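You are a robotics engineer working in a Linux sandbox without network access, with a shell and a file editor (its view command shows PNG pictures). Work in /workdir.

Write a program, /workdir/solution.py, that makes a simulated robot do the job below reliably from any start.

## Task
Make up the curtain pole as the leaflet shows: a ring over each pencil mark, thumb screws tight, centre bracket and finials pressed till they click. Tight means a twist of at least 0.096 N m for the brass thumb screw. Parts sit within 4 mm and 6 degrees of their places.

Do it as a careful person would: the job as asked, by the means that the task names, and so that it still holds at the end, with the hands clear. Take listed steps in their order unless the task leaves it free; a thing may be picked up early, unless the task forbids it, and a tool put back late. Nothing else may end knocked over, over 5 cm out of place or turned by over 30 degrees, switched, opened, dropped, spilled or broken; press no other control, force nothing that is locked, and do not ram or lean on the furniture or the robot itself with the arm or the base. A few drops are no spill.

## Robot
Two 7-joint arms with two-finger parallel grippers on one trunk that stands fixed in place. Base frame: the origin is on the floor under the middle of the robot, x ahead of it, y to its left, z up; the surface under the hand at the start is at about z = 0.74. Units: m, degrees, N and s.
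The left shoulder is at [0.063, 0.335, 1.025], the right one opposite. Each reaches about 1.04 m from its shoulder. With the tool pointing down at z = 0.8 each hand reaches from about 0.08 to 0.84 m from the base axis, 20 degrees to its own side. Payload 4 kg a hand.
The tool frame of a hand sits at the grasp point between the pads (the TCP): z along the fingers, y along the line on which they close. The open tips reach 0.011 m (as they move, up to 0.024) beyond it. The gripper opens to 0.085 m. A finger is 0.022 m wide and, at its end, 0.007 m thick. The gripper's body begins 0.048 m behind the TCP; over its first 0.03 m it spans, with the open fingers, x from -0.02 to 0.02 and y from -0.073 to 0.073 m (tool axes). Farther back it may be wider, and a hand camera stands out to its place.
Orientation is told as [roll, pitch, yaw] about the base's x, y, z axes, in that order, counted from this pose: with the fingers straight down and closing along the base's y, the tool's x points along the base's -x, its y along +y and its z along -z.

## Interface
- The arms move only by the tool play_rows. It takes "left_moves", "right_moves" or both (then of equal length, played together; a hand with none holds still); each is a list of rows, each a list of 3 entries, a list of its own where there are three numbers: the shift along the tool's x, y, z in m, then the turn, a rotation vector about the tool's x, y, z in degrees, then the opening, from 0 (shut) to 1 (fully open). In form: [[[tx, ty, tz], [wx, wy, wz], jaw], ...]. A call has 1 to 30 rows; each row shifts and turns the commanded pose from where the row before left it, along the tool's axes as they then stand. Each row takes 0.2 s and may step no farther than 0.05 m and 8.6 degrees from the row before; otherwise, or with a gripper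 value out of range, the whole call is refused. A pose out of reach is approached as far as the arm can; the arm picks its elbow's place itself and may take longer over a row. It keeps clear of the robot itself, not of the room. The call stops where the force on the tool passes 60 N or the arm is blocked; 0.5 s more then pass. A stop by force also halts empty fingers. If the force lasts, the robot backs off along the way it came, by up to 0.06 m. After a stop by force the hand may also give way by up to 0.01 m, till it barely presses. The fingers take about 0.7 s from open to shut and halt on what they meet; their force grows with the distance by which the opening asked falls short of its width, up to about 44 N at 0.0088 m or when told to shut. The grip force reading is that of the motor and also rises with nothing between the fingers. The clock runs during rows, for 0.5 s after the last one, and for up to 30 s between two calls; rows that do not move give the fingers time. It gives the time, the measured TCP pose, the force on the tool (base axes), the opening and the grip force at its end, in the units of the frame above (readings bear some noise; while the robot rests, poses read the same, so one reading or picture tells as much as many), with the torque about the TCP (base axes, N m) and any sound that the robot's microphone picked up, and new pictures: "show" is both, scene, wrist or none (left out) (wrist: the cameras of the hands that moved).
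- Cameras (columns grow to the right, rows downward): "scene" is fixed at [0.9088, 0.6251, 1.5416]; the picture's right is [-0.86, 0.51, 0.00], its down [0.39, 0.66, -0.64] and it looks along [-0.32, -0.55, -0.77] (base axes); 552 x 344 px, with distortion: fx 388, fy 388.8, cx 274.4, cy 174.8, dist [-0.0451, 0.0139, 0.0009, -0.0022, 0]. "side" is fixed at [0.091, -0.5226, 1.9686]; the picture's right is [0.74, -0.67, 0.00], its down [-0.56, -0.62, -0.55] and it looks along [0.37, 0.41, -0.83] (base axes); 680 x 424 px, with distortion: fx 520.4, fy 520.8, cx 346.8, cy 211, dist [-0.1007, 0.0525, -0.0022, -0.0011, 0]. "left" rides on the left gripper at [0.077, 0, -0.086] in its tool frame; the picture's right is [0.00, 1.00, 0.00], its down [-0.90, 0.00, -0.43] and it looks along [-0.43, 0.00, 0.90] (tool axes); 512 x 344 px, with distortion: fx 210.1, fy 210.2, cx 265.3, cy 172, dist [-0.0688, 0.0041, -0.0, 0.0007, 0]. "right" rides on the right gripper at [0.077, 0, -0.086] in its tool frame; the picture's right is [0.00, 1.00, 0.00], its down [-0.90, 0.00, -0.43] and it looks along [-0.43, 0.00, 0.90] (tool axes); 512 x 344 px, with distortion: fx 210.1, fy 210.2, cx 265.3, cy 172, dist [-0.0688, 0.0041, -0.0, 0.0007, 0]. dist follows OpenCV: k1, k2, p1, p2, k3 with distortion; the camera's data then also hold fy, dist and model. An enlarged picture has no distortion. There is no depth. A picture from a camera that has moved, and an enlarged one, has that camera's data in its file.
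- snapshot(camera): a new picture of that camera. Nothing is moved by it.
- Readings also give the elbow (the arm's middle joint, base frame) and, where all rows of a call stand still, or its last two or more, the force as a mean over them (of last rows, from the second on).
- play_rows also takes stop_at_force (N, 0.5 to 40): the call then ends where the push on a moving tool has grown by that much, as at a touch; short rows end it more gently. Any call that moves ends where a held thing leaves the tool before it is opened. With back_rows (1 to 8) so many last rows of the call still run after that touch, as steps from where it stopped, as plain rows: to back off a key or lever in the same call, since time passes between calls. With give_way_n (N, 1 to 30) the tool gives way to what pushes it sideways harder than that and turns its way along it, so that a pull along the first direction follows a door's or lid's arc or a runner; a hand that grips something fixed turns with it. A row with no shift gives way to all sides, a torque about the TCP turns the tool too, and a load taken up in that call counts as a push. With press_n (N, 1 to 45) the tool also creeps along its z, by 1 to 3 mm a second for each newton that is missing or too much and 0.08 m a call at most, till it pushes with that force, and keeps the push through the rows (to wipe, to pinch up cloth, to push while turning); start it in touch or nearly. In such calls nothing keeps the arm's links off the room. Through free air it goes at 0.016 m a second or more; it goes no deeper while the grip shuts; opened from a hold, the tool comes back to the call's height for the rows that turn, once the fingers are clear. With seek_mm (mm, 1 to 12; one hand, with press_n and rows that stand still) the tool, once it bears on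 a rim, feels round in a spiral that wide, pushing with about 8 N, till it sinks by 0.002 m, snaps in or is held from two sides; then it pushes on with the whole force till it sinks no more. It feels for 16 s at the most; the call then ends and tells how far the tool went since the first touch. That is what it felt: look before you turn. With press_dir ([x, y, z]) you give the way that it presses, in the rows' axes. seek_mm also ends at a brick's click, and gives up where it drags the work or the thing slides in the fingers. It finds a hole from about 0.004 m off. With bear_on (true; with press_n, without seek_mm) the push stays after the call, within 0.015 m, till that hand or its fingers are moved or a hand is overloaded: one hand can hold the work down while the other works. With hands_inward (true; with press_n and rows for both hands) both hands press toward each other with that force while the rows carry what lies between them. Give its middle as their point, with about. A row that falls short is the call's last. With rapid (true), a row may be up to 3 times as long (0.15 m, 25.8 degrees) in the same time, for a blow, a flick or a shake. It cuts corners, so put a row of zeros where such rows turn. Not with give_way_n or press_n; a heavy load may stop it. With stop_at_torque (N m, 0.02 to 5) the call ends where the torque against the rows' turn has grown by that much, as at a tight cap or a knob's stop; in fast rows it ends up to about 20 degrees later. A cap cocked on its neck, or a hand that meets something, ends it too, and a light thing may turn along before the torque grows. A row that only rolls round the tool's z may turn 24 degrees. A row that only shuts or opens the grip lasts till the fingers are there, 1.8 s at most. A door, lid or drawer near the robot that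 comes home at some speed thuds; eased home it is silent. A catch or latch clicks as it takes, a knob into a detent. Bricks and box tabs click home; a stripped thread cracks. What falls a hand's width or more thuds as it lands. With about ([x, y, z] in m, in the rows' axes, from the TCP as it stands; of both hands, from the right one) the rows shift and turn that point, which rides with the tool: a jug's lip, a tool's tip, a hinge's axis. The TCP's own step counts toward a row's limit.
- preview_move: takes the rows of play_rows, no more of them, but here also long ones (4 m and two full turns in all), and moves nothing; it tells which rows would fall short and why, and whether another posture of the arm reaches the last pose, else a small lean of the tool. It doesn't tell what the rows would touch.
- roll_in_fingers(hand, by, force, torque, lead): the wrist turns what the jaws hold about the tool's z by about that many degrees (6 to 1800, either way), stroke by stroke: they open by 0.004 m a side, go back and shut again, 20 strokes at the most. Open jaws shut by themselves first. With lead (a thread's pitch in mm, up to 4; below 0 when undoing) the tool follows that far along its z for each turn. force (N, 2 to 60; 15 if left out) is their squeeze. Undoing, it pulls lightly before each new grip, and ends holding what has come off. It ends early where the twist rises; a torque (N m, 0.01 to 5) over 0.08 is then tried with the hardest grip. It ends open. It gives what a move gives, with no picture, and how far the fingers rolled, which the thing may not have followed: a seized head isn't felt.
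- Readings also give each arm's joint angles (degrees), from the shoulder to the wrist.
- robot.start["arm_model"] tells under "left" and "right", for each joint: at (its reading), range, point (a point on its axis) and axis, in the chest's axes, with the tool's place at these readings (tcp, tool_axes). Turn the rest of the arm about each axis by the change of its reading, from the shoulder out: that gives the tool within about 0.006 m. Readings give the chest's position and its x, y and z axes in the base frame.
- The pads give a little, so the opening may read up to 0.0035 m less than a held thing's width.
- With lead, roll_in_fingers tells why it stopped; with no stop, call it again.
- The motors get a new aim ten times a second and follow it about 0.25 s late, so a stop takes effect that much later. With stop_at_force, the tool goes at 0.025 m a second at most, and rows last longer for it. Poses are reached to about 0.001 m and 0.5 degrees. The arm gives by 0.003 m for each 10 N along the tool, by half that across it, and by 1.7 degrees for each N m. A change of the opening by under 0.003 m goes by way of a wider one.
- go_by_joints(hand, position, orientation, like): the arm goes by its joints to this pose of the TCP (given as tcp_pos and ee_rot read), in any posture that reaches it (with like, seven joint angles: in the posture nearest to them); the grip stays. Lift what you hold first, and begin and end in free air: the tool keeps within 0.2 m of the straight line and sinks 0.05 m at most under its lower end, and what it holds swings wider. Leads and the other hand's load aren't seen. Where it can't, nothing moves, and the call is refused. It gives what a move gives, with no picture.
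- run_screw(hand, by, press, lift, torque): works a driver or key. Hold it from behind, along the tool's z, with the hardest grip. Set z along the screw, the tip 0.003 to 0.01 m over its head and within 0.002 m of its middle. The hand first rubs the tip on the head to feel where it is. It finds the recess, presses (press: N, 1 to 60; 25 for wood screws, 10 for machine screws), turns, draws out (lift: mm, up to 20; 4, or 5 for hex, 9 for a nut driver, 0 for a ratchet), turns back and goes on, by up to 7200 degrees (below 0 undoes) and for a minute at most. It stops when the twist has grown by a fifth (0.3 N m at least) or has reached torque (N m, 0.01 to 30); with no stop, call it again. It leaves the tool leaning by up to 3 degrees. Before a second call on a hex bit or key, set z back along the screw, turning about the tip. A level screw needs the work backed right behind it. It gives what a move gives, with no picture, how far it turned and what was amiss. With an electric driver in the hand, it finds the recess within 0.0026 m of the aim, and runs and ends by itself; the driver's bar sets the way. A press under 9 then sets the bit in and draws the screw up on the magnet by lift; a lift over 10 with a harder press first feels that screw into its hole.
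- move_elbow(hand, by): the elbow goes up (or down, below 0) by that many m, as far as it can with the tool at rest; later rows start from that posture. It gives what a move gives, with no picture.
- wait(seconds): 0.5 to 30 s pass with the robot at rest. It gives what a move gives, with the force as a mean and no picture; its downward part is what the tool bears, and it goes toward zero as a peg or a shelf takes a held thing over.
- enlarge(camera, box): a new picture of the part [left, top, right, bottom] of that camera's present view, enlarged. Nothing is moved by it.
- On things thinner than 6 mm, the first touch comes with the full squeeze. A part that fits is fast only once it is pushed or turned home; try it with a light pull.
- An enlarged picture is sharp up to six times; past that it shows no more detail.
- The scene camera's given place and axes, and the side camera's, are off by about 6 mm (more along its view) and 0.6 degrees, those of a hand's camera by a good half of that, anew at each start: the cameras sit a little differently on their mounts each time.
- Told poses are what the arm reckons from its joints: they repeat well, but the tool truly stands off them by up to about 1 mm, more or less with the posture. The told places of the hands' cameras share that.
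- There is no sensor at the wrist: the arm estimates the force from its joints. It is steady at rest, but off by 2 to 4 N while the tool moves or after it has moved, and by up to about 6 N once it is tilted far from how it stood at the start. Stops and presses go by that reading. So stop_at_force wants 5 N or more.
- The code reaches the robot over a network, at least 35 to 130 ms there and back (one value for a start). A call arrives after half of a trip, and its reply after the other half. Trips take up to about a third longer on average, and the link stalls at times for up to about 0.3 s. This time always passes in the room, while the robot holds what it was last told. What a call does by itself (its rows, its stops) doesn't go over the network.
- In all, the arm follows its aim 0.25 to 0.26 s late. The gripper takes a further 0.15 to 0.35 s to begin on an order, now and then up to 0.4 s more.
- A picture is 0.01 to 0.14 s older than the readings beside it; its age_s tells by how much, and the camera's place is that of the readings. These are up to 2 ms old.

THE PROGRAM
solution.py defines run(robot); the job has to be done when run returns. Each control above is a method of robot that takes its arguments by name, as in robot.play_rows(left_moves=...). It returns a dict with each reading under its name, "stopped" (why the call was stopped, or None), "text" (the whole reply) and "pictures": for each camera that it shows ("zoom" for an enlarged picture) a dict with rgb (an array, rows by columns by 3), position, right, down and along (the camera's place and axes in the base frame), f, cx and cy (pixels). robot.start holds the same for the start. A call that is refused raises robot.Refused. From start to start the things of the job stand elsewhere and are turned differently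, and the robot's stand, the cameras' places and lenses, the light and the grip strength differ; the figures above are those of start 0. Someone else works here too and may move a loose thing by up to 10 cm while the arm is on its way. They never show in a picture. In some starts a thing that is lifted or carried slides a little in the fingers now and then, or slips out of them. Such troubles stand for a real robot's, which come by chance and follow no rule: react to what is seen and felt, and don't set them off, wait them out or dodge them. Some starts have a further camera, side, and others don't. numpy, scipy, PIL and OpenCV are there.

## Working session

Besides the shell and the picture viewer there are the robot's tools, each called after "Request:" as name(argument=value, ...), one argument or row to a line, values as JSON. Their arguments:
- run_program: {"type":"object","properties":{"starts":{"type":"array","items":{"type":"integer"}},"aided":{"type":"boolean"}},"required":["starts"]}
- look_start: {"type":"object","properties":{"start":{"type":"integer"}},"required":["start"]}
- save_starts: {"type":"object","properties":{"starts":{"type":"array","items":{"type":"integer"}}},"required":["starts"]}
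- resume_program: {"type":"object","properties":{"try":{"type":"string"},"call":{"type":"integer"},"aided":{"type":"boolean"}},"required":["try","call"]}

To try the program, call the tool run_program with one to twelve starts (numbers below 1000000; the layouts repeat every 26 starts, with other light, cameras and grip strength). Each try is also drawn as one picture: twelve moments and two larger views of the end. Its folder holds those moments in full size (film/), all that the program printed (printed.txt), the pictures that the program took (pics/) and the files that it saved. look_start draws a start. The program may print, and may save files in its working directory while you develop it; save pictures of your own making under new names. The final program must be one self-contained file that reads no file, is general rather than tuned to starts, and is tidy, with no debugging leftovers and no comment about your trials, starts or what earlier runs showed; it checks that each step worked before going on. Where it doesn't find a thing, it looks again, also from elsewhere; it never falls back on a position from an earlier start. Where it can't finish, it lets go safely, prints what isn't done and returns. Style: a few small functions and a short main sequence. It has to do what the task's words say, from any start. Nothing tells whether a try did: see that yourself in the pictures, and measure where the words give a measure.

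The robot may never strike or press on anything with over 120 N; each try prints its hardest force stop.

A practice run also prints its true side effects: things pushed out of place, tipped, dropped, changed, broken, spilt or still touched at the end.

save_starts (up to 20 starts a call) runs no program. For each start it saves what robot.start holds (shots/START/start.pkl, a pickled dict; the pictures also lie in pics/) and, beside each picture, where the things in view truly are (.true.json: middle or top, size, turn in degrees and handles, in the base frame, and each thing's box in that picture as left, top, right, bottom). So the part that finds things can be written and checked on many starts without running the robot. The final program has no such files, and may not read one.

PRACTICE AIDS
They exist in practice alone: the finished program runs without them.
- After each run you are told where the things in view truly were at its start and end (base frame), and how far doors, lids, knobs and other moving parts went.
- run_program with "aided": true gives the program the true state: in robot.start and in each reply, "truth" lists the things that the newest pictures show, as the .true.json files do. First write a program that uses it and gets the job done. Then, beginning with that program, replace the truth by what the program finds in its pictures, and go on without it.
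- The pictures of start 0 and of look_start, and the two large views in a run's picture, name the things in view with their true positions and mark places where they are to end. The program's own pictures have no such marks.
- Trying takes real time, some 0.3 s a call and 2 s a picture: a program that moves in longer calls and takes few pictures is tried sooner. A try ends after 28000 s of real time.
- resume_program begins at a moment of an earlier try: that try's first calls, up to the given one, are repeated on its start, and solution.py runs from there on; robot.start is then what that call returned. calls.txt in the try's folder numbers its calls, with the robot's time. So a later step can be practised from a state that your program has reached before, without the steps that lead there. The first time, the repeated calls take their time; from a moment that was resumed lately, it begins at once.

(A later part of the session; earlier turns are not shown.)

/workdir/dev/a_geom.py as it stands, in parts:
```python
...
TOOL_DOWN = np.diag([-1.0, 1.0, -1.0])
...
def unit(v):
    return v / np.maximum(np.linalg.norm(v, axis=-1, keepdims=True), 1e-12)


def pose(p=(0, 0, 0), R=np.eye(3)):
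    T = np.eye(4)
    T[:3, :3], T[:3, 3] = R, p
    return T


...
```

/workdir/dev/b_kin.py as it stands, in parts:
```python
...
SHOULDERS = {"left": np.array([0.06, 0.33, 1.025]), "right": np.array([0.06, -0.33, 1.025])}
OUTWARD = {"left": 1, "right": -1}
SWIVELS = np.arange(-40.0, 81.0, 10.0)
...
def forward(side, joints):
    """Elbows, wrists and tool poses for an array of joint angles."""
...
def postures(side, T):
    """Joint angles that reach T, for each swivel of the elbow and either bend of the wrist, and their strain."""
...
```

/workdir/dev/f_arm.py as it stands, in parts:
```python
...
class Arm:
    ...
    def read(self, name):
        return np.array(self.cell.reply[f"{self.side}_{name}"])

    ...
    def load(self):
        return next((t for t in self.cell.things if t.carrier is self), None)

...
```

```bash
cd /workdir; for d in runs/039*; do echo $d; grep -h "EXP\|DROP" $d/log.txt | cut -c1-260; done
```

```text
runs/039_start301
DROP [0.72 0.02] [([0.725, 0.042, 0.742], -45.0, 90)]
EXP no way
DROP [0.66 0.1 ] [([0.667, 0.077, 0.742], 129.0, 90)]
EXP no way
DROP [ 0.66 -0.26] [([0.646, -0.242, 0.742], 133.0, 90)]
EXP no way
DROP [ 0.64 -0.36] [([0.636, -0.338, 0.742], 104.0, 90)]
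EXP 3.0 r35 z2.5 F[-2.7 -3.1  2.4] g0.0416
EXP ERR Trouble('stopped in row 4 (right hand): the held thing left the tool; the commanded pose is now the  ['run:2257', 'go:844', 'expect:568']
DROP [ 0.64 -0.36] [([0.642, -0.348, 0.747], -22.0, 85)]
EXP 4.0 r36 z2.4 F[-1.   1.2 10.6] g0.0409 | 1 c[ 2.1 -3.8  1.7] tilt 3.3 g0.0409 f34.7 | 1 c[ 2.1 -3.8  1.8] tilt 3.3 g0.0409 f34.8 -> [([0.7, -0.166, 0.742], 90)]
EXP 4.1 r35 z2.4 F[ 0.5 -0.6  2.4] g0.0409 | 1 c[-0.8 -0.5  0.1] tilt 0.6 g0.0409 f35.1 | 1 c[-0.8 -0.4 -0.1] tilt 0.6 g0.0409 f34.8 -> [([0.579, 0.343, 0.784], 165)]
runs/039_start306
DROP [0.68 0.  ] [([0.662, -0.017, 0.742], 120.0, 90)]
EXP 0.0 r35 z2.6 F[2.9 0.4 2.5] g0.042 | 1 c[-0.2 -0.2 -0.2] tilt 0.4 g0.042 f22.4 | 1 c[-0.2 -0.1 -0.4] tilt 0.5 g0.042 f22.3 -> [([0.562, 0.017, 0.778], 1)]
DROP [0.68 0.  ] [([0.67, -0.018, 0.742], 90.0, 90)]
EXP no way
DROP [0.7  0.06] [([0.681, 0.04, 0.742], 54.0, 90)]
EXP 2.0 r35 z2.6 F[ 3.  -0.7  1.6] g0.042 | 1 c[-0.1 -0.3 -0.1] tilt 0.3 g0.042 f21.7
EXP ERR Trouble('stopped (right hand): the held thing left the tool; the commanded pose is now the measured  ['run:2258', 'travel:794', '<genexpr>:794', 'swing:783']
DROP [0.7  0.06] [([0.698, 0.041, 0.742], 156.0, 90)]
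EXP 3.0 r36 z2.4 F[3.3 0.4 2.4] g0.042 | 1 c[ 0.2 -0.3  0.6] tilt 0.3 g0.042 f22.8 | 1 c[ 0.4 -0.5  0.9] tilt 0.1 g0.042 f22.9 -> [([0.54, -0.3, 0.742], 90)]
EXP 3.1 r35 z2.4 F[ 3.  -2.   3.4] g0.042 | 1 c[-0.1 -0.3 -0.1] tilt 0.2 g0.042 f22.2 | 1 c[-0.2 -0.2 -0.3] tilt 0.4 g0.042 f22.4 -> [([0.562, 0.016, 0.778], 1)]
DROP [0.7  0.06] [([0.696, 0.081, 0.742], 116.0, 90)]
EXP 4.0 l35 z2.6 F[ 1.2 -1.8  2. ] g0.042 | 1 c[ 0.1 -0.3  1.1] tilt 0.3 g0.042 f23.4 | 1 c[ 0.1 -0.1  0.7] tilt 0.4 g0.042 f22.2
EXP ERR Trouble('the left hand fell short') ['run:2259', 'set_down:1471', 'let_go:1455', 'go:844', 'expect:568']
runs/039_start310
DROP [0.72 0.2 ] [([0.718, 0.154, 0.742], 113.0, 90)]
EXP no way
DROP [0.76 0.  ] [([0.772, 0.027, 0.742], -14.0, 90)]
EXP 1.0 r41 z2.3 F[-0.7 -2.3  4.4] g0.042 | 1 c[-0.6  0.2  0.4] tilt 0.2 g0.042 f20.2 | 1 c[-0.9  0.1  0. ] tilt 0.4 g0.042 f20.4 -> [([0.64, -0.3, 0.742], 90)]
EXP 1.1 l55 z2.4 F[-1.1  0.9  3.9] g0.042 | 1 c[ 2.1 -0.9 -0.3] tilt 0.4 g0.042 f20.8 | 1 c[ 2.1 -0.9 -0.3] tilt 0.5 g0.042 f20.5 -> [([0.635, 0.317, 0.778], 1)]
DROP [0.76 0.  ] [([0.772, -0.042, 0.742], 141.0, 90)]
EXP no way
EXP ERR Trouble('the right hand cannot reach there') ['run:2243', 'travel:789', 'expect:568']
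DROP [ 0.64 -0.3 ] [([0.639, -0.321, 0.742], 20.0, 90)]
EXP no way
runs/039_start319
DROP [0.7 0. ] [([0.707, 0.022, 0.742], -76.0, 90)]
EXP no way
DROP [ 0.7  -0.08] [([0.706, -0.059, 0.742], -71.0, 90)]
EXP no way
DROP [0.62 0.12] [([0.625, 0.145, 0.742], 50.0, 90)]
EXP 2.0 r42 z2.3 F[2.7 0.4 3.2] g0.0414 | 1 c[ 0.2 -0.  -0.2] tilt 0.7 g0.0414 f24.6 | 0 c[ 0.2 -0.  -0.2] tilt 0.7 g0.0 f19.9
EXP ERR Trouble('the right hand does not hold the part') ['run:2259', 'set_down:1460', 'check_grip:1418', 'expect:568']
DROP [0.62 0.12] [([0.613, 0.1, 0.742], -7.0, 90)]
EXP 3.0 r53 z2.6 F[ 0.5 -2.1  2.6] g0.0422 | 1 c[0.4 0.1 0.1] tilt 0.6 g0.0422 f24.5 | 1 c[ 0.2 -0.1  0.2] tilt 0.7 g0.0422 f24.8 -> [([0.561, -0.22, 0.742], 90)]
EXP 3.1 l55 z2.4 F[-1.1 -0.5  2.9] g0.0414 | 1 c[ 0.1 -0.2 -0.9] tilt 0.5 g0.0414 f24.7 | 1 c[ 0.1 -0.2 -1.1] tilt 0.6 g0.0414 f25.1 -> [([0.595, 0.224, 0.778], 2)]
EXP ERR Trouble('the ring is not between the fingers') ['run:2238', 'grasp:1441', 'close_on:1427', 'expect:568']
```

```bash
cd /workdir; grep -B14 "^EXP 2.0" runs/039_start319/log.txt | cut -c1-240; echo; grep -B8 "^EXP 2.0" runs/039_start306/log.txt | cut -c1-240; echo;  grep -B14 "^EXP 4.0" runs/039_start306/log.txt | cut -c1-240; echo; grep -B8 "^EXP 3.0" runs/039_start301/log.txt | cut -c1-240; grep -h -B1 "no way" runs/039*/log.txt | grep CLOSER
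```

```text
  #198 440.4 pl r1  [0.6262 0.1438 0.7646] [0.3 -35.2 99.1] F [-0.2 0.6 0.8]  g 0.0559 0.0   
  #199 441.1 pl r1  [0.6261 0.1436 0.762] [0.3 -35.2 99.1] F [1.5 1.0 0.6]  g 0.0559 0.0   
  #200 442.9 pl r1  [0.6266 0.1438 0.764] [0.1 -35.4 99.2] F [2.02 0.69 2.33]  g 0.0414 24.4   
    fit ring ['p0201'] d=[ 0.54 -0.07  0.06] r=[-0.06  0.25  0.14] q=0.90 n=430 at [0.6259 0.1475 0.7417]
  #202 444.4 pl r4  [0.6259 0.1429 0.8221] [0.7 -35.3 98.7] F [2.7 0.0 -0.2]  g 0.0414 24.6   
    fit ring ['p0203'] d=[-0.07  0.03 -0.03] r=[-0.01  0.2   0.03] q=0.93 n=388 at [0.6252 0.147  0.7999]
    fit ring ['p0203'] d=[-0.06  0.02 -0.04] r=[0.01 0.22 0.06] q=0.93 n=390 at [0.6252 0.147  0.7999]
    seam -180.0 0.05
  REFUSED go_by_joints right [ 0.539 -0.218  0.99 ] [  -0.  -35. -120.] [ 25.  49.   0.  51.  20. 108.  36.] from [22.6, 65.3, -10.6, 49.5, -28.7, 58.3, -93.5] it found no way there; nothing moved
  #204 446.0 pl r17  [0.6219 0.1444 0.8634] [0.0 -35.7 99.0] F [1.5 -0.5 2.2]  g 0.0 19.9  stopped in row 4 (right hand): the held thing left the tool; the commanded pose is now the measured one {'stopped in row 4 (right hand)': 'the held t
  #205 453.4 go r0  [0.5404 -0.2176 0.99] [0.3 -34.8 -120.3] F [1.5 0.5 0.0]  g 0.0 20.3 [25, 49, -1, 51, 21, 108, 36]  
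  #206 455.0 go r0  [0.5596 -0.2179 0.8074] [0.0 -35.1 -119.8] F [0.2 -0.9 0.2]  g 0.0 19.9 [20, 63, -12, 57, 28, 92, 25]  
    fit ring ['p0207'] d=[0.11 0.01 0.07] r=[-0.01 -0.02  0.01] q=0.06 n=297 at [ 0.5579 -0.2212  0.7848]
    fit ring ['p0207'] d=[-0.58 -0.18 -6.36] r=[ 0.36  2.8  -0.4 ] q=0.16 n=247 at [ 0.5595 -0.2178  0.7906]
EXP 2.0 r42 z2.3 F[2.7 0.4 3.2] g0.0414 | 1 c[ 0.2 -0.  -0.2] tilt 0.7 g0.0414 f24.6 | 0 c[ 0.2 -0.  -0.2] tilt 0.7 g0.0 f19.9

    fit ring ['p0216'] d=[ 1.47 -0.29  0.12] r=[ 0.12 -0.31 -0.3 ] q=0.96 n=456 at [0.6816 0.0381 0.7423]
  #217 441.3 pl r4  [0.6782 0.0343 0.8227] [0.1 -34.7 68.4] F [3.1 -0.7 -0.3]  g 0.042 21.7   
    fit ring ['p0218'] d=[ 0.05 -0.05 -0.3 ] r=[-0.1   0.34  0.07] q=0.96 n=406 at [0.6802 0.0385 0.8005]
    fit ring ['p0218'] d=[ 0.31 -0.04 -0.75] r=[-0.05  0.51  0.18] q=0.96 n=405 at [0.68   0.038  0.8008]
    seam 0.6 1.36
  #219 443.4 go r0  [0.6586 0.0349 0.99] [0.0 -34.8 68.4] F [3.5 -0.7 0.6]  g 0.042 21.9 [13, 41, -14, 68, -20, 48, -123]  
  #220 447.7 go r0  [0.5545 0.0007 0.8625] [-30.3 -11.6 164.6] F [3.0 -0.8 -0.3]  g 0.042 22.1 [-9, 56, -52, 85, 16, 41, -52]  
  #221 450.3 go r0  [0.5288 0.0037 0.9027] [-16.9 28.1 -141.7] F [2.6 -1.2 0.5]  g 0.0 13.3 [-15, 52, -66, 100, 49, 33, -24] stopped (right hand): the held thing left the tool; the commanded pose is now the measured one {'heard': 'thud', 's
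EXP 2.0 r35 z2.6 F[ 3.  -0.7  1.6] g0.042 | 1 c[-0.1 -0.3 -0.1] tilt 0.3 g0.042 f21.7

  #360 667.9 go l0  [0.6355 0.098 0.9028] [46.4 -2.5 176.7] F [2.7 -0.6 -3.8]  g 0.042 22.6 [-11, 55, -25, 70, -29, 63, 13]  
  #361 673.3 go l0  [0.558 0.1054 0.9899] [0.2 55.1 79.5] F [1.7 -3.2 -1.8]  g 0.042 22.3 [-25, 50, -42, 80, -26, 66, 106]  
  #362 674.8 go l0  [0.5785 0.1049 0.8286] [-0.2 55.0 78.9] F [-1.0 -2.2 -0.9]  g 0.042 22.2 [-20, 64, -34, 79, -28, 57, 120]  
    fit ring ['p0363'] d=[-0.23  0.04  0.34] r=[ 0.04  0.15 -0.01] q=0.99 n=411 at [0.5743 0.0831 0.825 ]
    fit ring ['p0363'] d=[-0.4   0.03  0.63] r=[0.08 0.05 0.  ] q=0.99 n=411 at [0.5743 0.083  0.8247]
    seam -0.1 1.32
    fit ring ['p0364'] d=[-0.14 -0.01  0.23] r=[-0.01 -0.09 -0.02] q=0.98 n=410 at [0.5741 0.0832 0.8248]
    fit ring ['p0364'] d=[-0.26 -0.01  0.43] r=[-0.01 -0.18 -0.04] q=0.98 n=408 at [0.5741 0.0831 0.8246]
    seam 0.0 1.15
    fit ring rack ['p0365'] d=[-0.12 -2.02  0.04] r=[-0.01  0.    0.07] q=0.91 n=77 at [0.5772 0.0979 0.7403]
  #366 676.4 pl l2  [0.578 0.1038 0.8093] [-2.2 55.0 78.0] F [1.3 -1.0 -3.0]  g 0.042 23.0   
  #367 678.3 pl l7 {'stop_at_force': 7} [0.578 0.1034 0.7845] [-2.2 55.0 77.9] F [2.0 -0.6 -1.2]  g 0.042 22.8   
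  #368 679.5 pl l1  [0.578 0.1035 0.7845] [-2.2 55.0 77.9] F [1.85 -0.79 -1.33]  g 0.05 0.1   
  #369 680.6 pl l3  [0.5808 0.1373 0.8156] [-1.5 55.3 77.3] F [1.9 -2.5 -0.8]  g 0.05 0.1   {'the left upper arm leant on something, up to 54 N': '', 'hardest press of base, trunk or arm so far': '53 N'}
EXP 4.0 l35 z2.6 F[ 1.2 -1.8  2. ] g0.042 | 1 c[ 0.1 -0.3  1.1] tilt 0.3 g0.042 f23.4 | 1 c[ 0.1 -0.1  0.7] tilt 0.4 g0.042 f22.2

    fit ring ['p0228'] d=[-0.05 -0.39 -0.04] r=[ 0.06 -0.24  0.67] q=0.91 n=389 at [ 0.6347 -0.3356  0.7425]
  #229 485.0 pl r1  [0.6386 -0.2907 0.8225] [0.3 -35.0 -95.1] F [-2.36 -2.46 -1.98]  g 0.056 0.1   
  #230 486.4 pl r4  [0.6352 -0.3317 0.7647] [0.3 -35.0 -94.6] F [-2.1 -0.9 0.7]  g 0.056 0.1   
    fit ring ['p0231'] d=[-0.33  0.09  0.16] r=[-0.37 -0.04 -0.08] q=0.91 n=482 at [ 0.6344 -0.3355  0.7426]
  #232 487.3 pl r1  [0.6352 -0.3315 0.7626] [0.3 -35.0 -94.6] F [-1.5 -1.1 -1.3]  g 0.056 0.1   
  #233 489.2 pl r1  [0.635 -0.3307 0.7644] [0.2 -35.0 -94.2] F [-2.4 -1.78 1.15]  g 0.0416 34.4   
    fit ring ['p0234'] d=[-0.4   0.4   0.13] r=[ 0.09 -0.2  -0.03] q=0.93 n=461 at [ 0.634  -0.3351  0.7428]
  #235 490.7 pl r4  [0.6355 -0.3329 0.8023] [0.6 -34.9 -94.4] F [-1.9 -2.4 -0.8]  g 0.0 28.5  stopped in row 4 (right hand): the held thing left the tool; the commanded pose is now the measured one {'stopped in row 4 (right hand)': 'the hel
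EXP 3.0 r35 z2.5 F[-2.7 -3.1  2.4] g0.0416
    CLOSER ring [0.7247 0.0418 0.7424] [0. 0. 1.] [ 0.57  0.82 -0.  ]
    CLOSER ring [0.6668 0.077  0.7424] [-0.  0.  1.] [ 0.41 -0.91  0.  ]
    CLOSER ring [ 0.6445 -0.2424  0.7426] [0. 0. 1.] [-0.24  0.97 -0.  ]
    CLOSER ring [ 0.6698 -0.0188  0.7425] [ 0. -0.  1.] [-0.28 -0.96 -0.  ]
    CLOSER ring [0.7198 0.1552 0.7425] [ 0. -0.  1.] [ 0.97 -0.26 -0.  ]
    CLOSER ring [ 0.7738 -0.0405  0.7423] [ 0. -0.  1.] [ 1.  -0.1 -0. ]
    CLOSER ring [ 0.6398 -0.3211  0.742 ] [ 0. -0.  1.] [ 0.16 -0.99 -0.  ]
    CLOSER ring [0.7059 0.0198 0.7424] [0. 0. 1.] [ 0.49  0.87 -0.  ]
    CLOSER ring [ 0.7048 -0.0611  0.7424] [0. 0. 1.] [ 0.44  0.9  -0.  ]
```

```bash
cd /workdir; tail -12 runs/039_start306/log.txt | cut -c1-300; tail -8 runs/039_start306/calls.txt | cut -c1-400; grep -l "leant on" runs/*/log.txt; grep -h "leant on" runs/*/log.txt | cut -c1-330; cat dev/b_kin.py
```

```text
    fit ring ['p0364'] d=[-0.26 -0.01  0.43] r=[-0.01 -0.18 -0.04] q=0.98 n=408 at [0.5741 0.0831 0.8246]
    seam 0.0 1.15
    fit ring rack ['p0365'] d=[-0.12 -2.02  0.04] r=[-0.01  0.    0.07] q=0.91 n=77 at [0.5772 0.0979 0.7403]
  #366 676.4 pl l2  [0.578 0.1038 0.8093] [-2.2 55.0 78.0] F [1.3 -1.0 -3.0]  g 0.042 23.0   
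  #367 678.3 pl l7 {'stop_at_force': 7} [0.578 0.1034 0.7845] [-2.2 55.0 77.9] F [2.0 -0.6 -1.2]  g 0.042 22.8   
  #368 679.5 pl l1  [0.578 0.1035 0.7845] [-2.2 55.0 77.9] F [1.85 -0.79 -1.33]  g 0.05 0.1   
  #369 680.6 pl l3  [0.5808 0.1373 0.8156] [-1.5 55.3 77.3] F [1.9 -2.5 -0.8]  g 0.05 0.1   {'the left upper arm leant on something, up to 54 N': '', 'hardest press of base, trunk or arm so far': '53 N'}
EXP 4.0 l35 z2.6 F[ 1.2 -1.8  2. ] g0.042 | 1 c[ 0.1 -0.3  1.1] tilt 0.3 g0.042 f23.4 | 1 c[ 0.1 -0.1  0.7] tilt 0.4 g0.042 f22.2
EXP ERR Trouble('the left hand fell short') ['run:2259', 'set_down:1471', 'let_go:1455', 'go:844', 'expect:568']
  #370 681.4 pl l1  [0.5811 0.1376 0.8158] [-1.5 55.3 77.2] F [2.13 -2.44 -1.21]  g 0.05 0.1   {'the left upper arm leant on something, up to 53 N': '', 'hardest press of base, trunk or arm so far': '53 N'}
  #371 683.5 pl r1  [0.5995 -0.3801 1.0401] [0.0 22.2 -179.9] F [-0.97 0.43 1.44]  g 0.05 0.1   {'the left upper arm leant on something, up to 50 N': '', 'hardest press of base, trunk or arm so far': '53 N'}
END real 837 calls 371 pics 104
364 675.1 s enlarge
365 675.4 s enlarge
366 676.4 s play_rows
367 678.3 s play_rows
368 679.5 s play_rows
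369 680.6 s play_rows
370 681.4 s play_rows
371 683.5 s play_rows
runs/039_start306/log.txt
  #369 680.6 pl l3  [0.5808 0.1373 0.8156] [-1.5 55.3 77.3] F [1.9 -2.5 -0.8]  g 0.05 0.1   {'the left upper arm leant on something, up to 54 N': '', 'hardest press of base, trunk or arm so far': '53 N'}
  #370 681.4 pl l1  [0.5811 0.1376 0.8158] [-1.5 55.3 77.2] F [2.13 -2.44 -1.21]  g 0.05 0.1   {'the left upper arm leant on something, up to 53 N': '', 'hardest press of base, trunk or arm so far': '53 N'}
  #371 683.5 pl r1  [0.5995 -0.3801 1.0401] [0.0 22.2 -179.9] F [-0.97 0.43 1.44]  g 0.05 0.1   {'the left upper arm leant on something, up to 50 N': '', 'hardest press of base, trunk or arm so far': '53 N'}
# ---------------------------------------------------------------- arm kinematics

UPPER_ARM, FOREARM, WRIST_TO_TCP = 0.4207, 0.3143, 0.3095
JOINT_LOW = np.array([-175, -126, -175, 2, -175, -117, -175.0])
JOINT_HIGH = np.array([175, 126, 175, 145, 175, 117, 175.0])
JOINT_SIGNS = {"left": np.array([-1, 1, 1, 1, 1, 1, 1]), "right": np.array([1, 1, -1, 1, -1, 1, -1])}
SHOULDERS = {"left": np.array([0.06, 0.33, 1.025]), "right": np.array([0.06, -0.33, 1.025])}
OUTWARD = {"left": 1, "right": -1}
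SWIVELS = np.arange(-40.0, 81.0, 10.0)


def _spin(axis, a):
    R = np.zeros(a.shape + (3, 3))
    i, j = (axis + 1) % 3, (axis + 2) % 3
    R[..., axis, axis] = 1
    R[..., i, i] = R[..., j, j] = np.cos(a)
    R[..., j, i], R[..., i, j] = np.sin(a), -np.sin(a)
    return R


def forward(side, joints):
    """Elbows, wrists and tool poses for an array of joint angles."""
    a = np.radians(joints) * JOINT_SIGNS[side]
    R = _spin(2, a[..., 0]) @ _spin(1, a[..., 1])
    elbow = SHOULDERS[side] + UPPER_ARM * R[..., 2]
    R = R @ _spin(2, a[..., 2]) @ _spin(1, a[..., 3])
    wrist = elbow + FOREARM * R[..., 2]
    R = R @ _spin(2, a[..., 4]) @ _spin(1, a[..., 5]) @ _spin(2, a[..., 6] + np.pi)
    T = np.zeros(R.shape[:-2] + (4, 4))
    T[..., :3, :3], T[..., :3, 3], T[..., 3, 3] = R, wrist + WRIST_TO_TCP * R[..., 2], 1
    return elbow, wrist, T


def postures(side, T):
    """Joint angles that reach T, for each swivel of the elbow and either bend of the wrist, and their strain."""
    wrist = T[:3, 3] - WRIST_TO_TCP * T[:3, 2] - SHOULDERS[side]
    d = np.linalg.norm(wrist)
    line = wrist / d
    along = min((UPPER_ARM ** 2 - FOREARM ** 2 + d * d) / (2 * d), UPPER_ARM - 1e-6)
    up = unit(Z - line * line[2])
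    out = OUTWARD[side] * np.cross(up, line)
    s = np.radians(SWIVELS)[:, None]
    elbow = along * line + np.sqrt(UPPER_ARM ** 2 - along ** 2) * (np.cos(s) * up + np.sin(s) * out)
    a1, a2 = np.arctan2(elbow[:, 1], elbow[:, 0]), np.arccos(elbow[:, 2] / UPPER_ARM)
    R = _spin(2, a1) @ _spin(1, a2)
    fore = np.einsum("nji,nj->ni", R, unit(wrist - elbow))
    a3, a4 = np.arctan2(fore[:, 1], fore[:, 0]), np.arccos(np.clip(fore[:, 2], -1, 1))
    M = np.swapaxes(R @ _spin(2, a3) @ _spin(1, a4), 1, 2) @ T[:3, :3] @ np.diag([-1.0, -1, 1])
    a5, a6 = np.arctan2(M[:, 1, 2], M[:, 0, 2]), np.arccos(np.clip(M[:, 2, 2], -1, 1))
    a7 = np.arctan2(M[:, 2, 1], -M[:, 2, 0])
    a = np.vstack([np.c_[a1, a2, a3, a4, a5, a6, a7], np.c_[a1, a2, a3, a4, a5 + np.pi, -a6, a7 + np.pi]])
    joints = (np.degrees(a) * JOINT_SIGNS[side] + 180) % 360 - 180
    margin = np.minimum(joints - JOINT_LOW, JOINT_HIGH - joints)
    strain = (np.clip(1 - margin / [40, 25, 40, 35, 50, 25, 60], 0, None) ** 2).sum(1) * 3
    strain += (np.tile(SWIVELS - 15, 2) / 60) ** 2 + (np.clip(np.abs(joints[:, 2]) - 50, 0, None) / 60) ** 2
    to_spare = UPPER_ARM + FOREARM - d
    strain += 4 * np.clip(1 - joints[:, 5] / 25, 0, 1.2) ** 2 + 6 * max(1 - to_spare / 0.04, 0) ** 2
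    strain[(margin < [5, 5, 5, 8, 8, 5, 12]).any(1) | (to_spare < 0.004)] = np.inf
    return joints, strain


def strain_at(side, T):
    return postures(side, T)[1].min()
```

View /workdir/runs/039_start306/film.png

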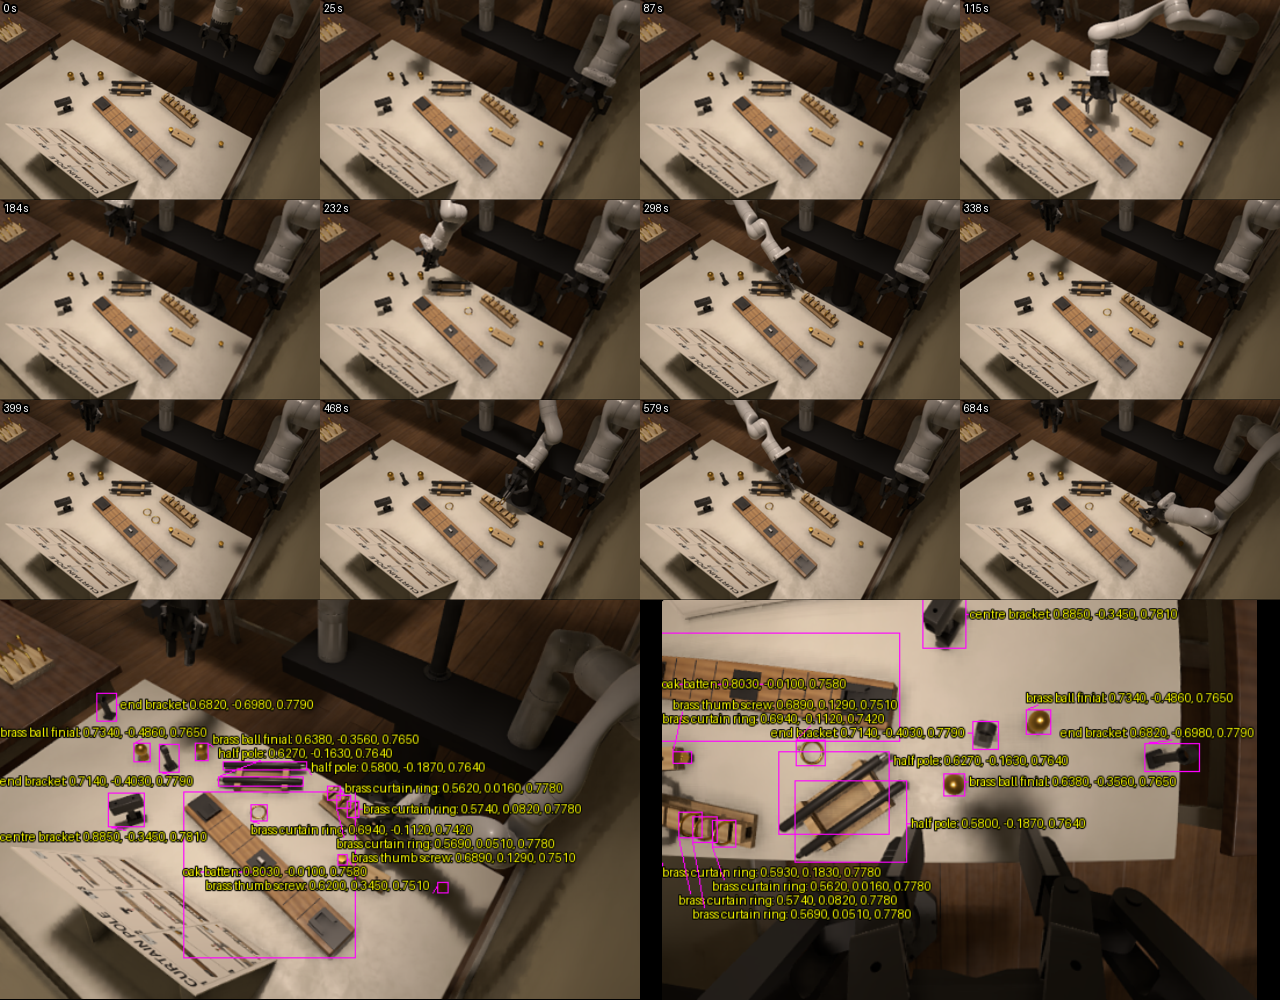

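```bash
cd /workdir/dev; cat off.sh; cat > /tmp/wall.py <<'E'
import glob,pickle,re,sys
import numpy as np
src=''.join(open(f).read() for f in sorted(glob.glob('/workdir/dev/[a-k]_*.py')))
log=lambda *a:None
exec(src)
st=pickle.load(open('/workdir/runs/039_start306/state_1.pkl','rb')); print({k:v for k,v in st['cell'].items() if k!='table'})
q=np.array([-20, 64, -34, 79, -28, 57, 120.]); e,w,T=forward('left',q); print(e,w,T[:3,3])
J,s=postures('left',T); k=np.argmin(np.abs(J-q).max(1)); print(SWIVELS[k%13],J[k])
T2=pose([0.5808,0.1373,0.8156],Rotation.from_euler('xyz',[-1.5,55.3,77.3],degrees=True).as_matrix()@TOOL_DOWN)
J2,s=postures('left',T2)
for kk in (k-1,k,k+1): print(J2[kk].round(),forward('left',J2[kk])[:2])
for d in sorted(glob.glob('/workdir/runs/03*')):
    f=sorted(glob.glob(d+'/state_1.pkl')+glob.glob(d+'/state_2.pkl'))
    if not f: continue
    try: left=pickle.load(open(f[0],'rb'))['cell']['left']
    except Exception as ex: continue
    qs=[np.array(eval(m)) for m in re.findall(r'go l0 .*?(\[-?\d+, -?\d+, -?\d+, -?\d+, -?\d+, -?\d+, -?\d+\])',open(d+'/log.txt').read())]
    if not qs: continue
    e,w,T=forward('left',np.array(qs,float)); print(d[-14:],round(float(left),3),'elbow max',(e[:,1].max()-left).round(3),'wrist',(w[:,1].max()-left).round(3))
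E
python3 /tmp/wall.py
```

```text
#!/bin/bash
# usage: off.sh script.py [extra files]  -- runs script after the library
cd /workdir/dev; s=$1; shift
cat [a-k]_*.py y_mock.py y_draw.py $s > /tmp/off_$$.py; python3 /tmp/off_$$.py "$@"
{'front': np.float32(0.506), 'right': np.float32(-0.746), 'left': np.float32(0.445)}
[0.41531907 0.45932556 1.20942274] [0.63034148 0.35398981 1.00581962] [0.58543191 0.10564333 0.82666212]
30.0 [-19.90474209  63.94248435 -33.7975336   79.         -28.21085987
  57.06502816 120.14512759]
[-18.  63. -23.  79. -37.  63. 130.] (array([0.41677889, 0.44370429, 1.21675152]), array([0.62881793, 0.38722434, 0.99173164]))
[-23.  65. -33.  79. -27.  60. 123.] (array([0.41223545, 0.47918854, 1.20010414]), array([0.62881793, 0.38722434, 0.99173164]))
[-28.  69. -44.  79. -16.  57. 115.] (array([0.40769193, 0.51121645, 1.17751036]), array([0.62881793, 0.38722434, 0.99173164]))
s/031_start157 0.493 elbow max 0.025 wrist -0.026
s/031_start160 0.649 elbow max -0.0 wrist 0.003
s/031_start167 0.547 elbow max 0.011 wrist -0.051
s/031_start168 0.496 elbow max -0.049 wrist -0.091
s/032_start201 0.547 elbow max 0.016 wrist 0.004
s/032_start202 0.451 elbow max -0.004 wrist -0.043
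s/032_start204 0.544 elbow max -0.09 wrist -0.138
s/032_start205 0.547 elbow max -0.012 wrist 0.005
s/033_start212 0.643 elbow max -0.086 wrist -0.234
s/033_start221 0.493 elbow max -0.024 wrist -0.023
s/033_start227 0.547 elbow max -0.034 wrist -0.004
s/033_start231 0.55 elbow max 0.004 wrist 0.012
s/035_start238 0.646 elbow max 0.003 wrist 0.006
s/035_start245 0.544 elbow max -0.044 wrist -0.019
s/035_start252 0.544 elbow max -0.063 wrist -0.142
s/035_start257 0.547 elbow max 0.007 wrist -0.006
s/036_start238 0.646 elbow max -0.089 wrist -0.224
s/036_start245 0.544 elbow max -0.069 wrist -0.125
s/036_start252 0.544 elbow max -0.06 wrist -0.138
s/037_start261 0.496 elbow max -0.053 wrist -0.09
s/037_start270 0.496 elbow max 0.001 wrist -0.005
s/037_start275 0.544 elbow max -0.055 wrist -0.125
s/037_start283 0.547 elbow max -0.066 wrist -0.145
s/038_start301 0.544 elbow max 0.012 wrist -0.056
s/038_start306 0.448 elbow max 0.032 wrist -0.043
s/038_start310 0.55 elbow max -0.065 wrist -0.106
s/038_start319 0.592 elbow max -0.018 wrist -0.08
s/039_start301 0.547 elbow max -0.08 wrist -0.138
s/039_start306 0.445 elbow max 0.035 wrist -0.036
s/039_start310 0.55 elbow max -0.021 wrist -0.008
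s/039_start319 0.592 elbow max -0.058 wrist -0.103
```

```bash
cd /workdir/dev; cat > /tmp/wall2.py <<'E'
import glob,pickle,re,sys
import numpy as np
src=''.join(open(f).read() for f in sorted(glob.glob('/workdir/dev/[a-k]_*.py')))
log=lambda *a:None
exec(src)
def swivel(side,q):
    e,w,T=forward(side,q); w=w-SHOULDERS[side]; e=e-SHOULDERS[side]; line=unit(w); up=unit(Z-line*line[2]); out=OUTWARD[side]*np.cross(up,line)
    return np.degrees(np.arctan2(e@out,e@up))
D=[]
for d in sorted(glob.glob('/workdir/runs/03[5789]*')):
    gos={}
    for m in re.finditer(r'#(\d+) \S+ go ([lr])0 .*?(\[-?\d+, -?\d+, -?\d+, -?\d+, -?\d+, -?\d+, -?\d+\])',open(d+'/log.txt').read()): gos[int(m[1])]=(m[2],np.array(eval(m[3]),float))
    worst=-1
    for f in sorted(glob.glob(d+'/p[0-9]*.pkl')):
        p=pickle.load(open(f,'rb')); n=int(f[-8:-4]); s=p['side']
        prev=[k for k in gos if k<n and gos[k][0]==s[0]]
        if not prev: continue
        q0=gos[max(prev)][1]; q=p['q']; D.append((swivel(s,q0),swivel(s,q)-swivel(s,q0),n-max(prev)))
        if s=='left' and p['bounds']['table'] is not None: worst=max(worst,forward(s,q)[0][1]-p['bounds']['left'])
    print(d[-12:],round(worst,3))
D=np.array(D); m=D[:,2]>1
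for lo in range(-45,80,10):
    k=m&(D[:,0]>lo)&(D[:,0]<=lo+10)
    if k.any(): print(lo+5,k.sum(),np.percentile(D[k,1],[0,5,50,95,100]).round())
E
python3 /tmp/wall2.py
```

```text
035_start238 0.003
035_start245 -0.042
035_start252 -0.081
035_start257 0.009
037_start261 -0.054
037_start270 0.001
037_start275 -0.055
037_start283 -0.066
038_start301 0.01
038_start306 0.017
038_start310 -0.064
038_start319 -0.02
039_start301 -0.113
039_start306 0.016
039_start310 -0.023
039_start319 -0.063
-40 4 [-0. -0.  0.  0.  0.]
-30 9 [-4. -4. -0.  0.  0.]
-20 12 [-4. -4.  0.  1.  1.]
-10 15 [-3. -3. -0.  1.  3.]
0 80 [-14.  -6.  -0.   5.  21.]
10 198 [-39. -25.  -0.   1.   5.]
20 929 [-36.  -6.  -0.   1.  13.]
30 803 [-21.  -5.  -0.   3.  10.]
40 155 [-33. -31.  -0.   3.  13.]
50 49 [-3. -2.  0.  2.  3.]
60 3 [0. 0. 1. 1. 1.]
70 6 [-0. -0.  1.  4.  4.]
80 7 [-0. -0.  0.  4.  4.]
```

```bash
cd /workdir; ls runs/039_start306/film | tail -5; python3 - <<'E'
import cv2,glob,numpy as np
fs=sorted(glob.glob('/workdir/runs/039_start306/film/*'))
ims=[cv2.imread(f) for f in (fs[0],fs[-3],fs[-2],fs[-1])]
ims=[cv2.resize(np.uint8(255*(i/255.)**0.6),(960,600)) for i in ims]
cv2.imwrite('/workdir/pics/m2.png',np.vstack([np.hstack(ims[:2]),np.hstack(ims[2:])]))
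print(fs)
E
grep -E "go l0" runs/039_start306/log.txt | awk '{print}' | grep -E "\[-(2[0-9]|3[0-9]), " | cut -c1-170 | head
```

```text
07_338s.png
08_399s.png
09_468s.png
10_579s.png
11_684s.png
['/workdir/runs/039_start306/film/00_0s.png', '/workdir/runs/039_start306/film/01_25s.png', '/workdir/runs/039_start306/film/02_87s.png', '/workdir/runs/039_start306/film/03_115s.png', '/workdir/runs/039_start306/film/04_184s.png', '/workdir/runs/039_start306/film/05_232s.png', '/workdir/runs/039_start306/film/06_298s.png', '/workdir/runs/039_start306/film/07_338s.png', '/workdir/runs/039_start306/film/08_399s.png', '/workdir/runs/039_start306/film/09_468s.png', '/workdir/runs/039_start306/film/10_579s.png', '/workdir/runs/039_start306/film/11_684s.png']
  #15 37.0 go l0  [0.6001 0.3799 1.0398] [-0.1 22.0 179.7] F [-0.2 -2.7 0.2]  g 0.0851 0.1 [-38, 24, -45, 89, 22, 52, -12]  
  #32 97.5 go l0  [0.7726 0.1223 0.8673] [0.1 49.8 120.3] F [0.9 -3.9 -0.3]  g 0.0851 0.1 [-21, 65, -46, 72, -8, 28, 72]  
  #34 99.1 go l0  [0.7525 0.123 0.9902] [0.0 49.9 120.4] F [-0.4 -1.6 -1.3]  g 0.0851 0.1 [-23, 54, -50, 71, -4, 36, 60]  
  #41 121.0 go l0  [0.5994 0.3799 1.0398] [0.1 21.7 -179.9] F [0.4 -0.2 0.2]  g 0.0851 0.0 [-39, 25, -48, 89, 24, 53, -13]  
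  #64 187.1 go l0  [0.6404 0.4 1.0296] [0.1 24.6 -180.0] F [-1.4 -3.2 -1.2]  g 0.0851 0.1 [-36, 28, -41, 86, 23, 49, -10]  
  #66 188.2 go l0  [0.6202 0.4003 1.0397] [0.0 24.7 -179.9] F [1.6 -1.1 0.4]  g 0.0851 0.0 [-38, 25, -43, 88, 21, 49, -9]  
  #73 201.2 go l0  [0.5997 0.3801 1.0396] [0.1 22.2 179.9] F [0.0 -1.4 -1.9]  g 0.0851 0.0 [-39, 24, -47, 90, 23, 52, -12]  
  #98 245.8 go l0  [0.6 0.3799 1.0399] [0.2 22.1 -179.8] F [-0.2 -3.0 0.1]  g 0.0851 0.1 [-37, 23, -43, 90, 20, 52, -11]  
  #106 261.4 go l0  [0.5996 0.3803 1.0399] [0.1 22.1 -179.9] F [-0.2 -1.1 -1.4]  g 0.0851 0.1 [-37, 23, -44, 90, 21, 52, -11]  
  #163 347.5 go l0  [0.6002 0.3798 1.04] [0.1 22.1 -179.9] F [1.4 -3.0 -2.9]  g 0.0851 0.1 [-37, 23, -43, 90, 20, 52, -11]  
```

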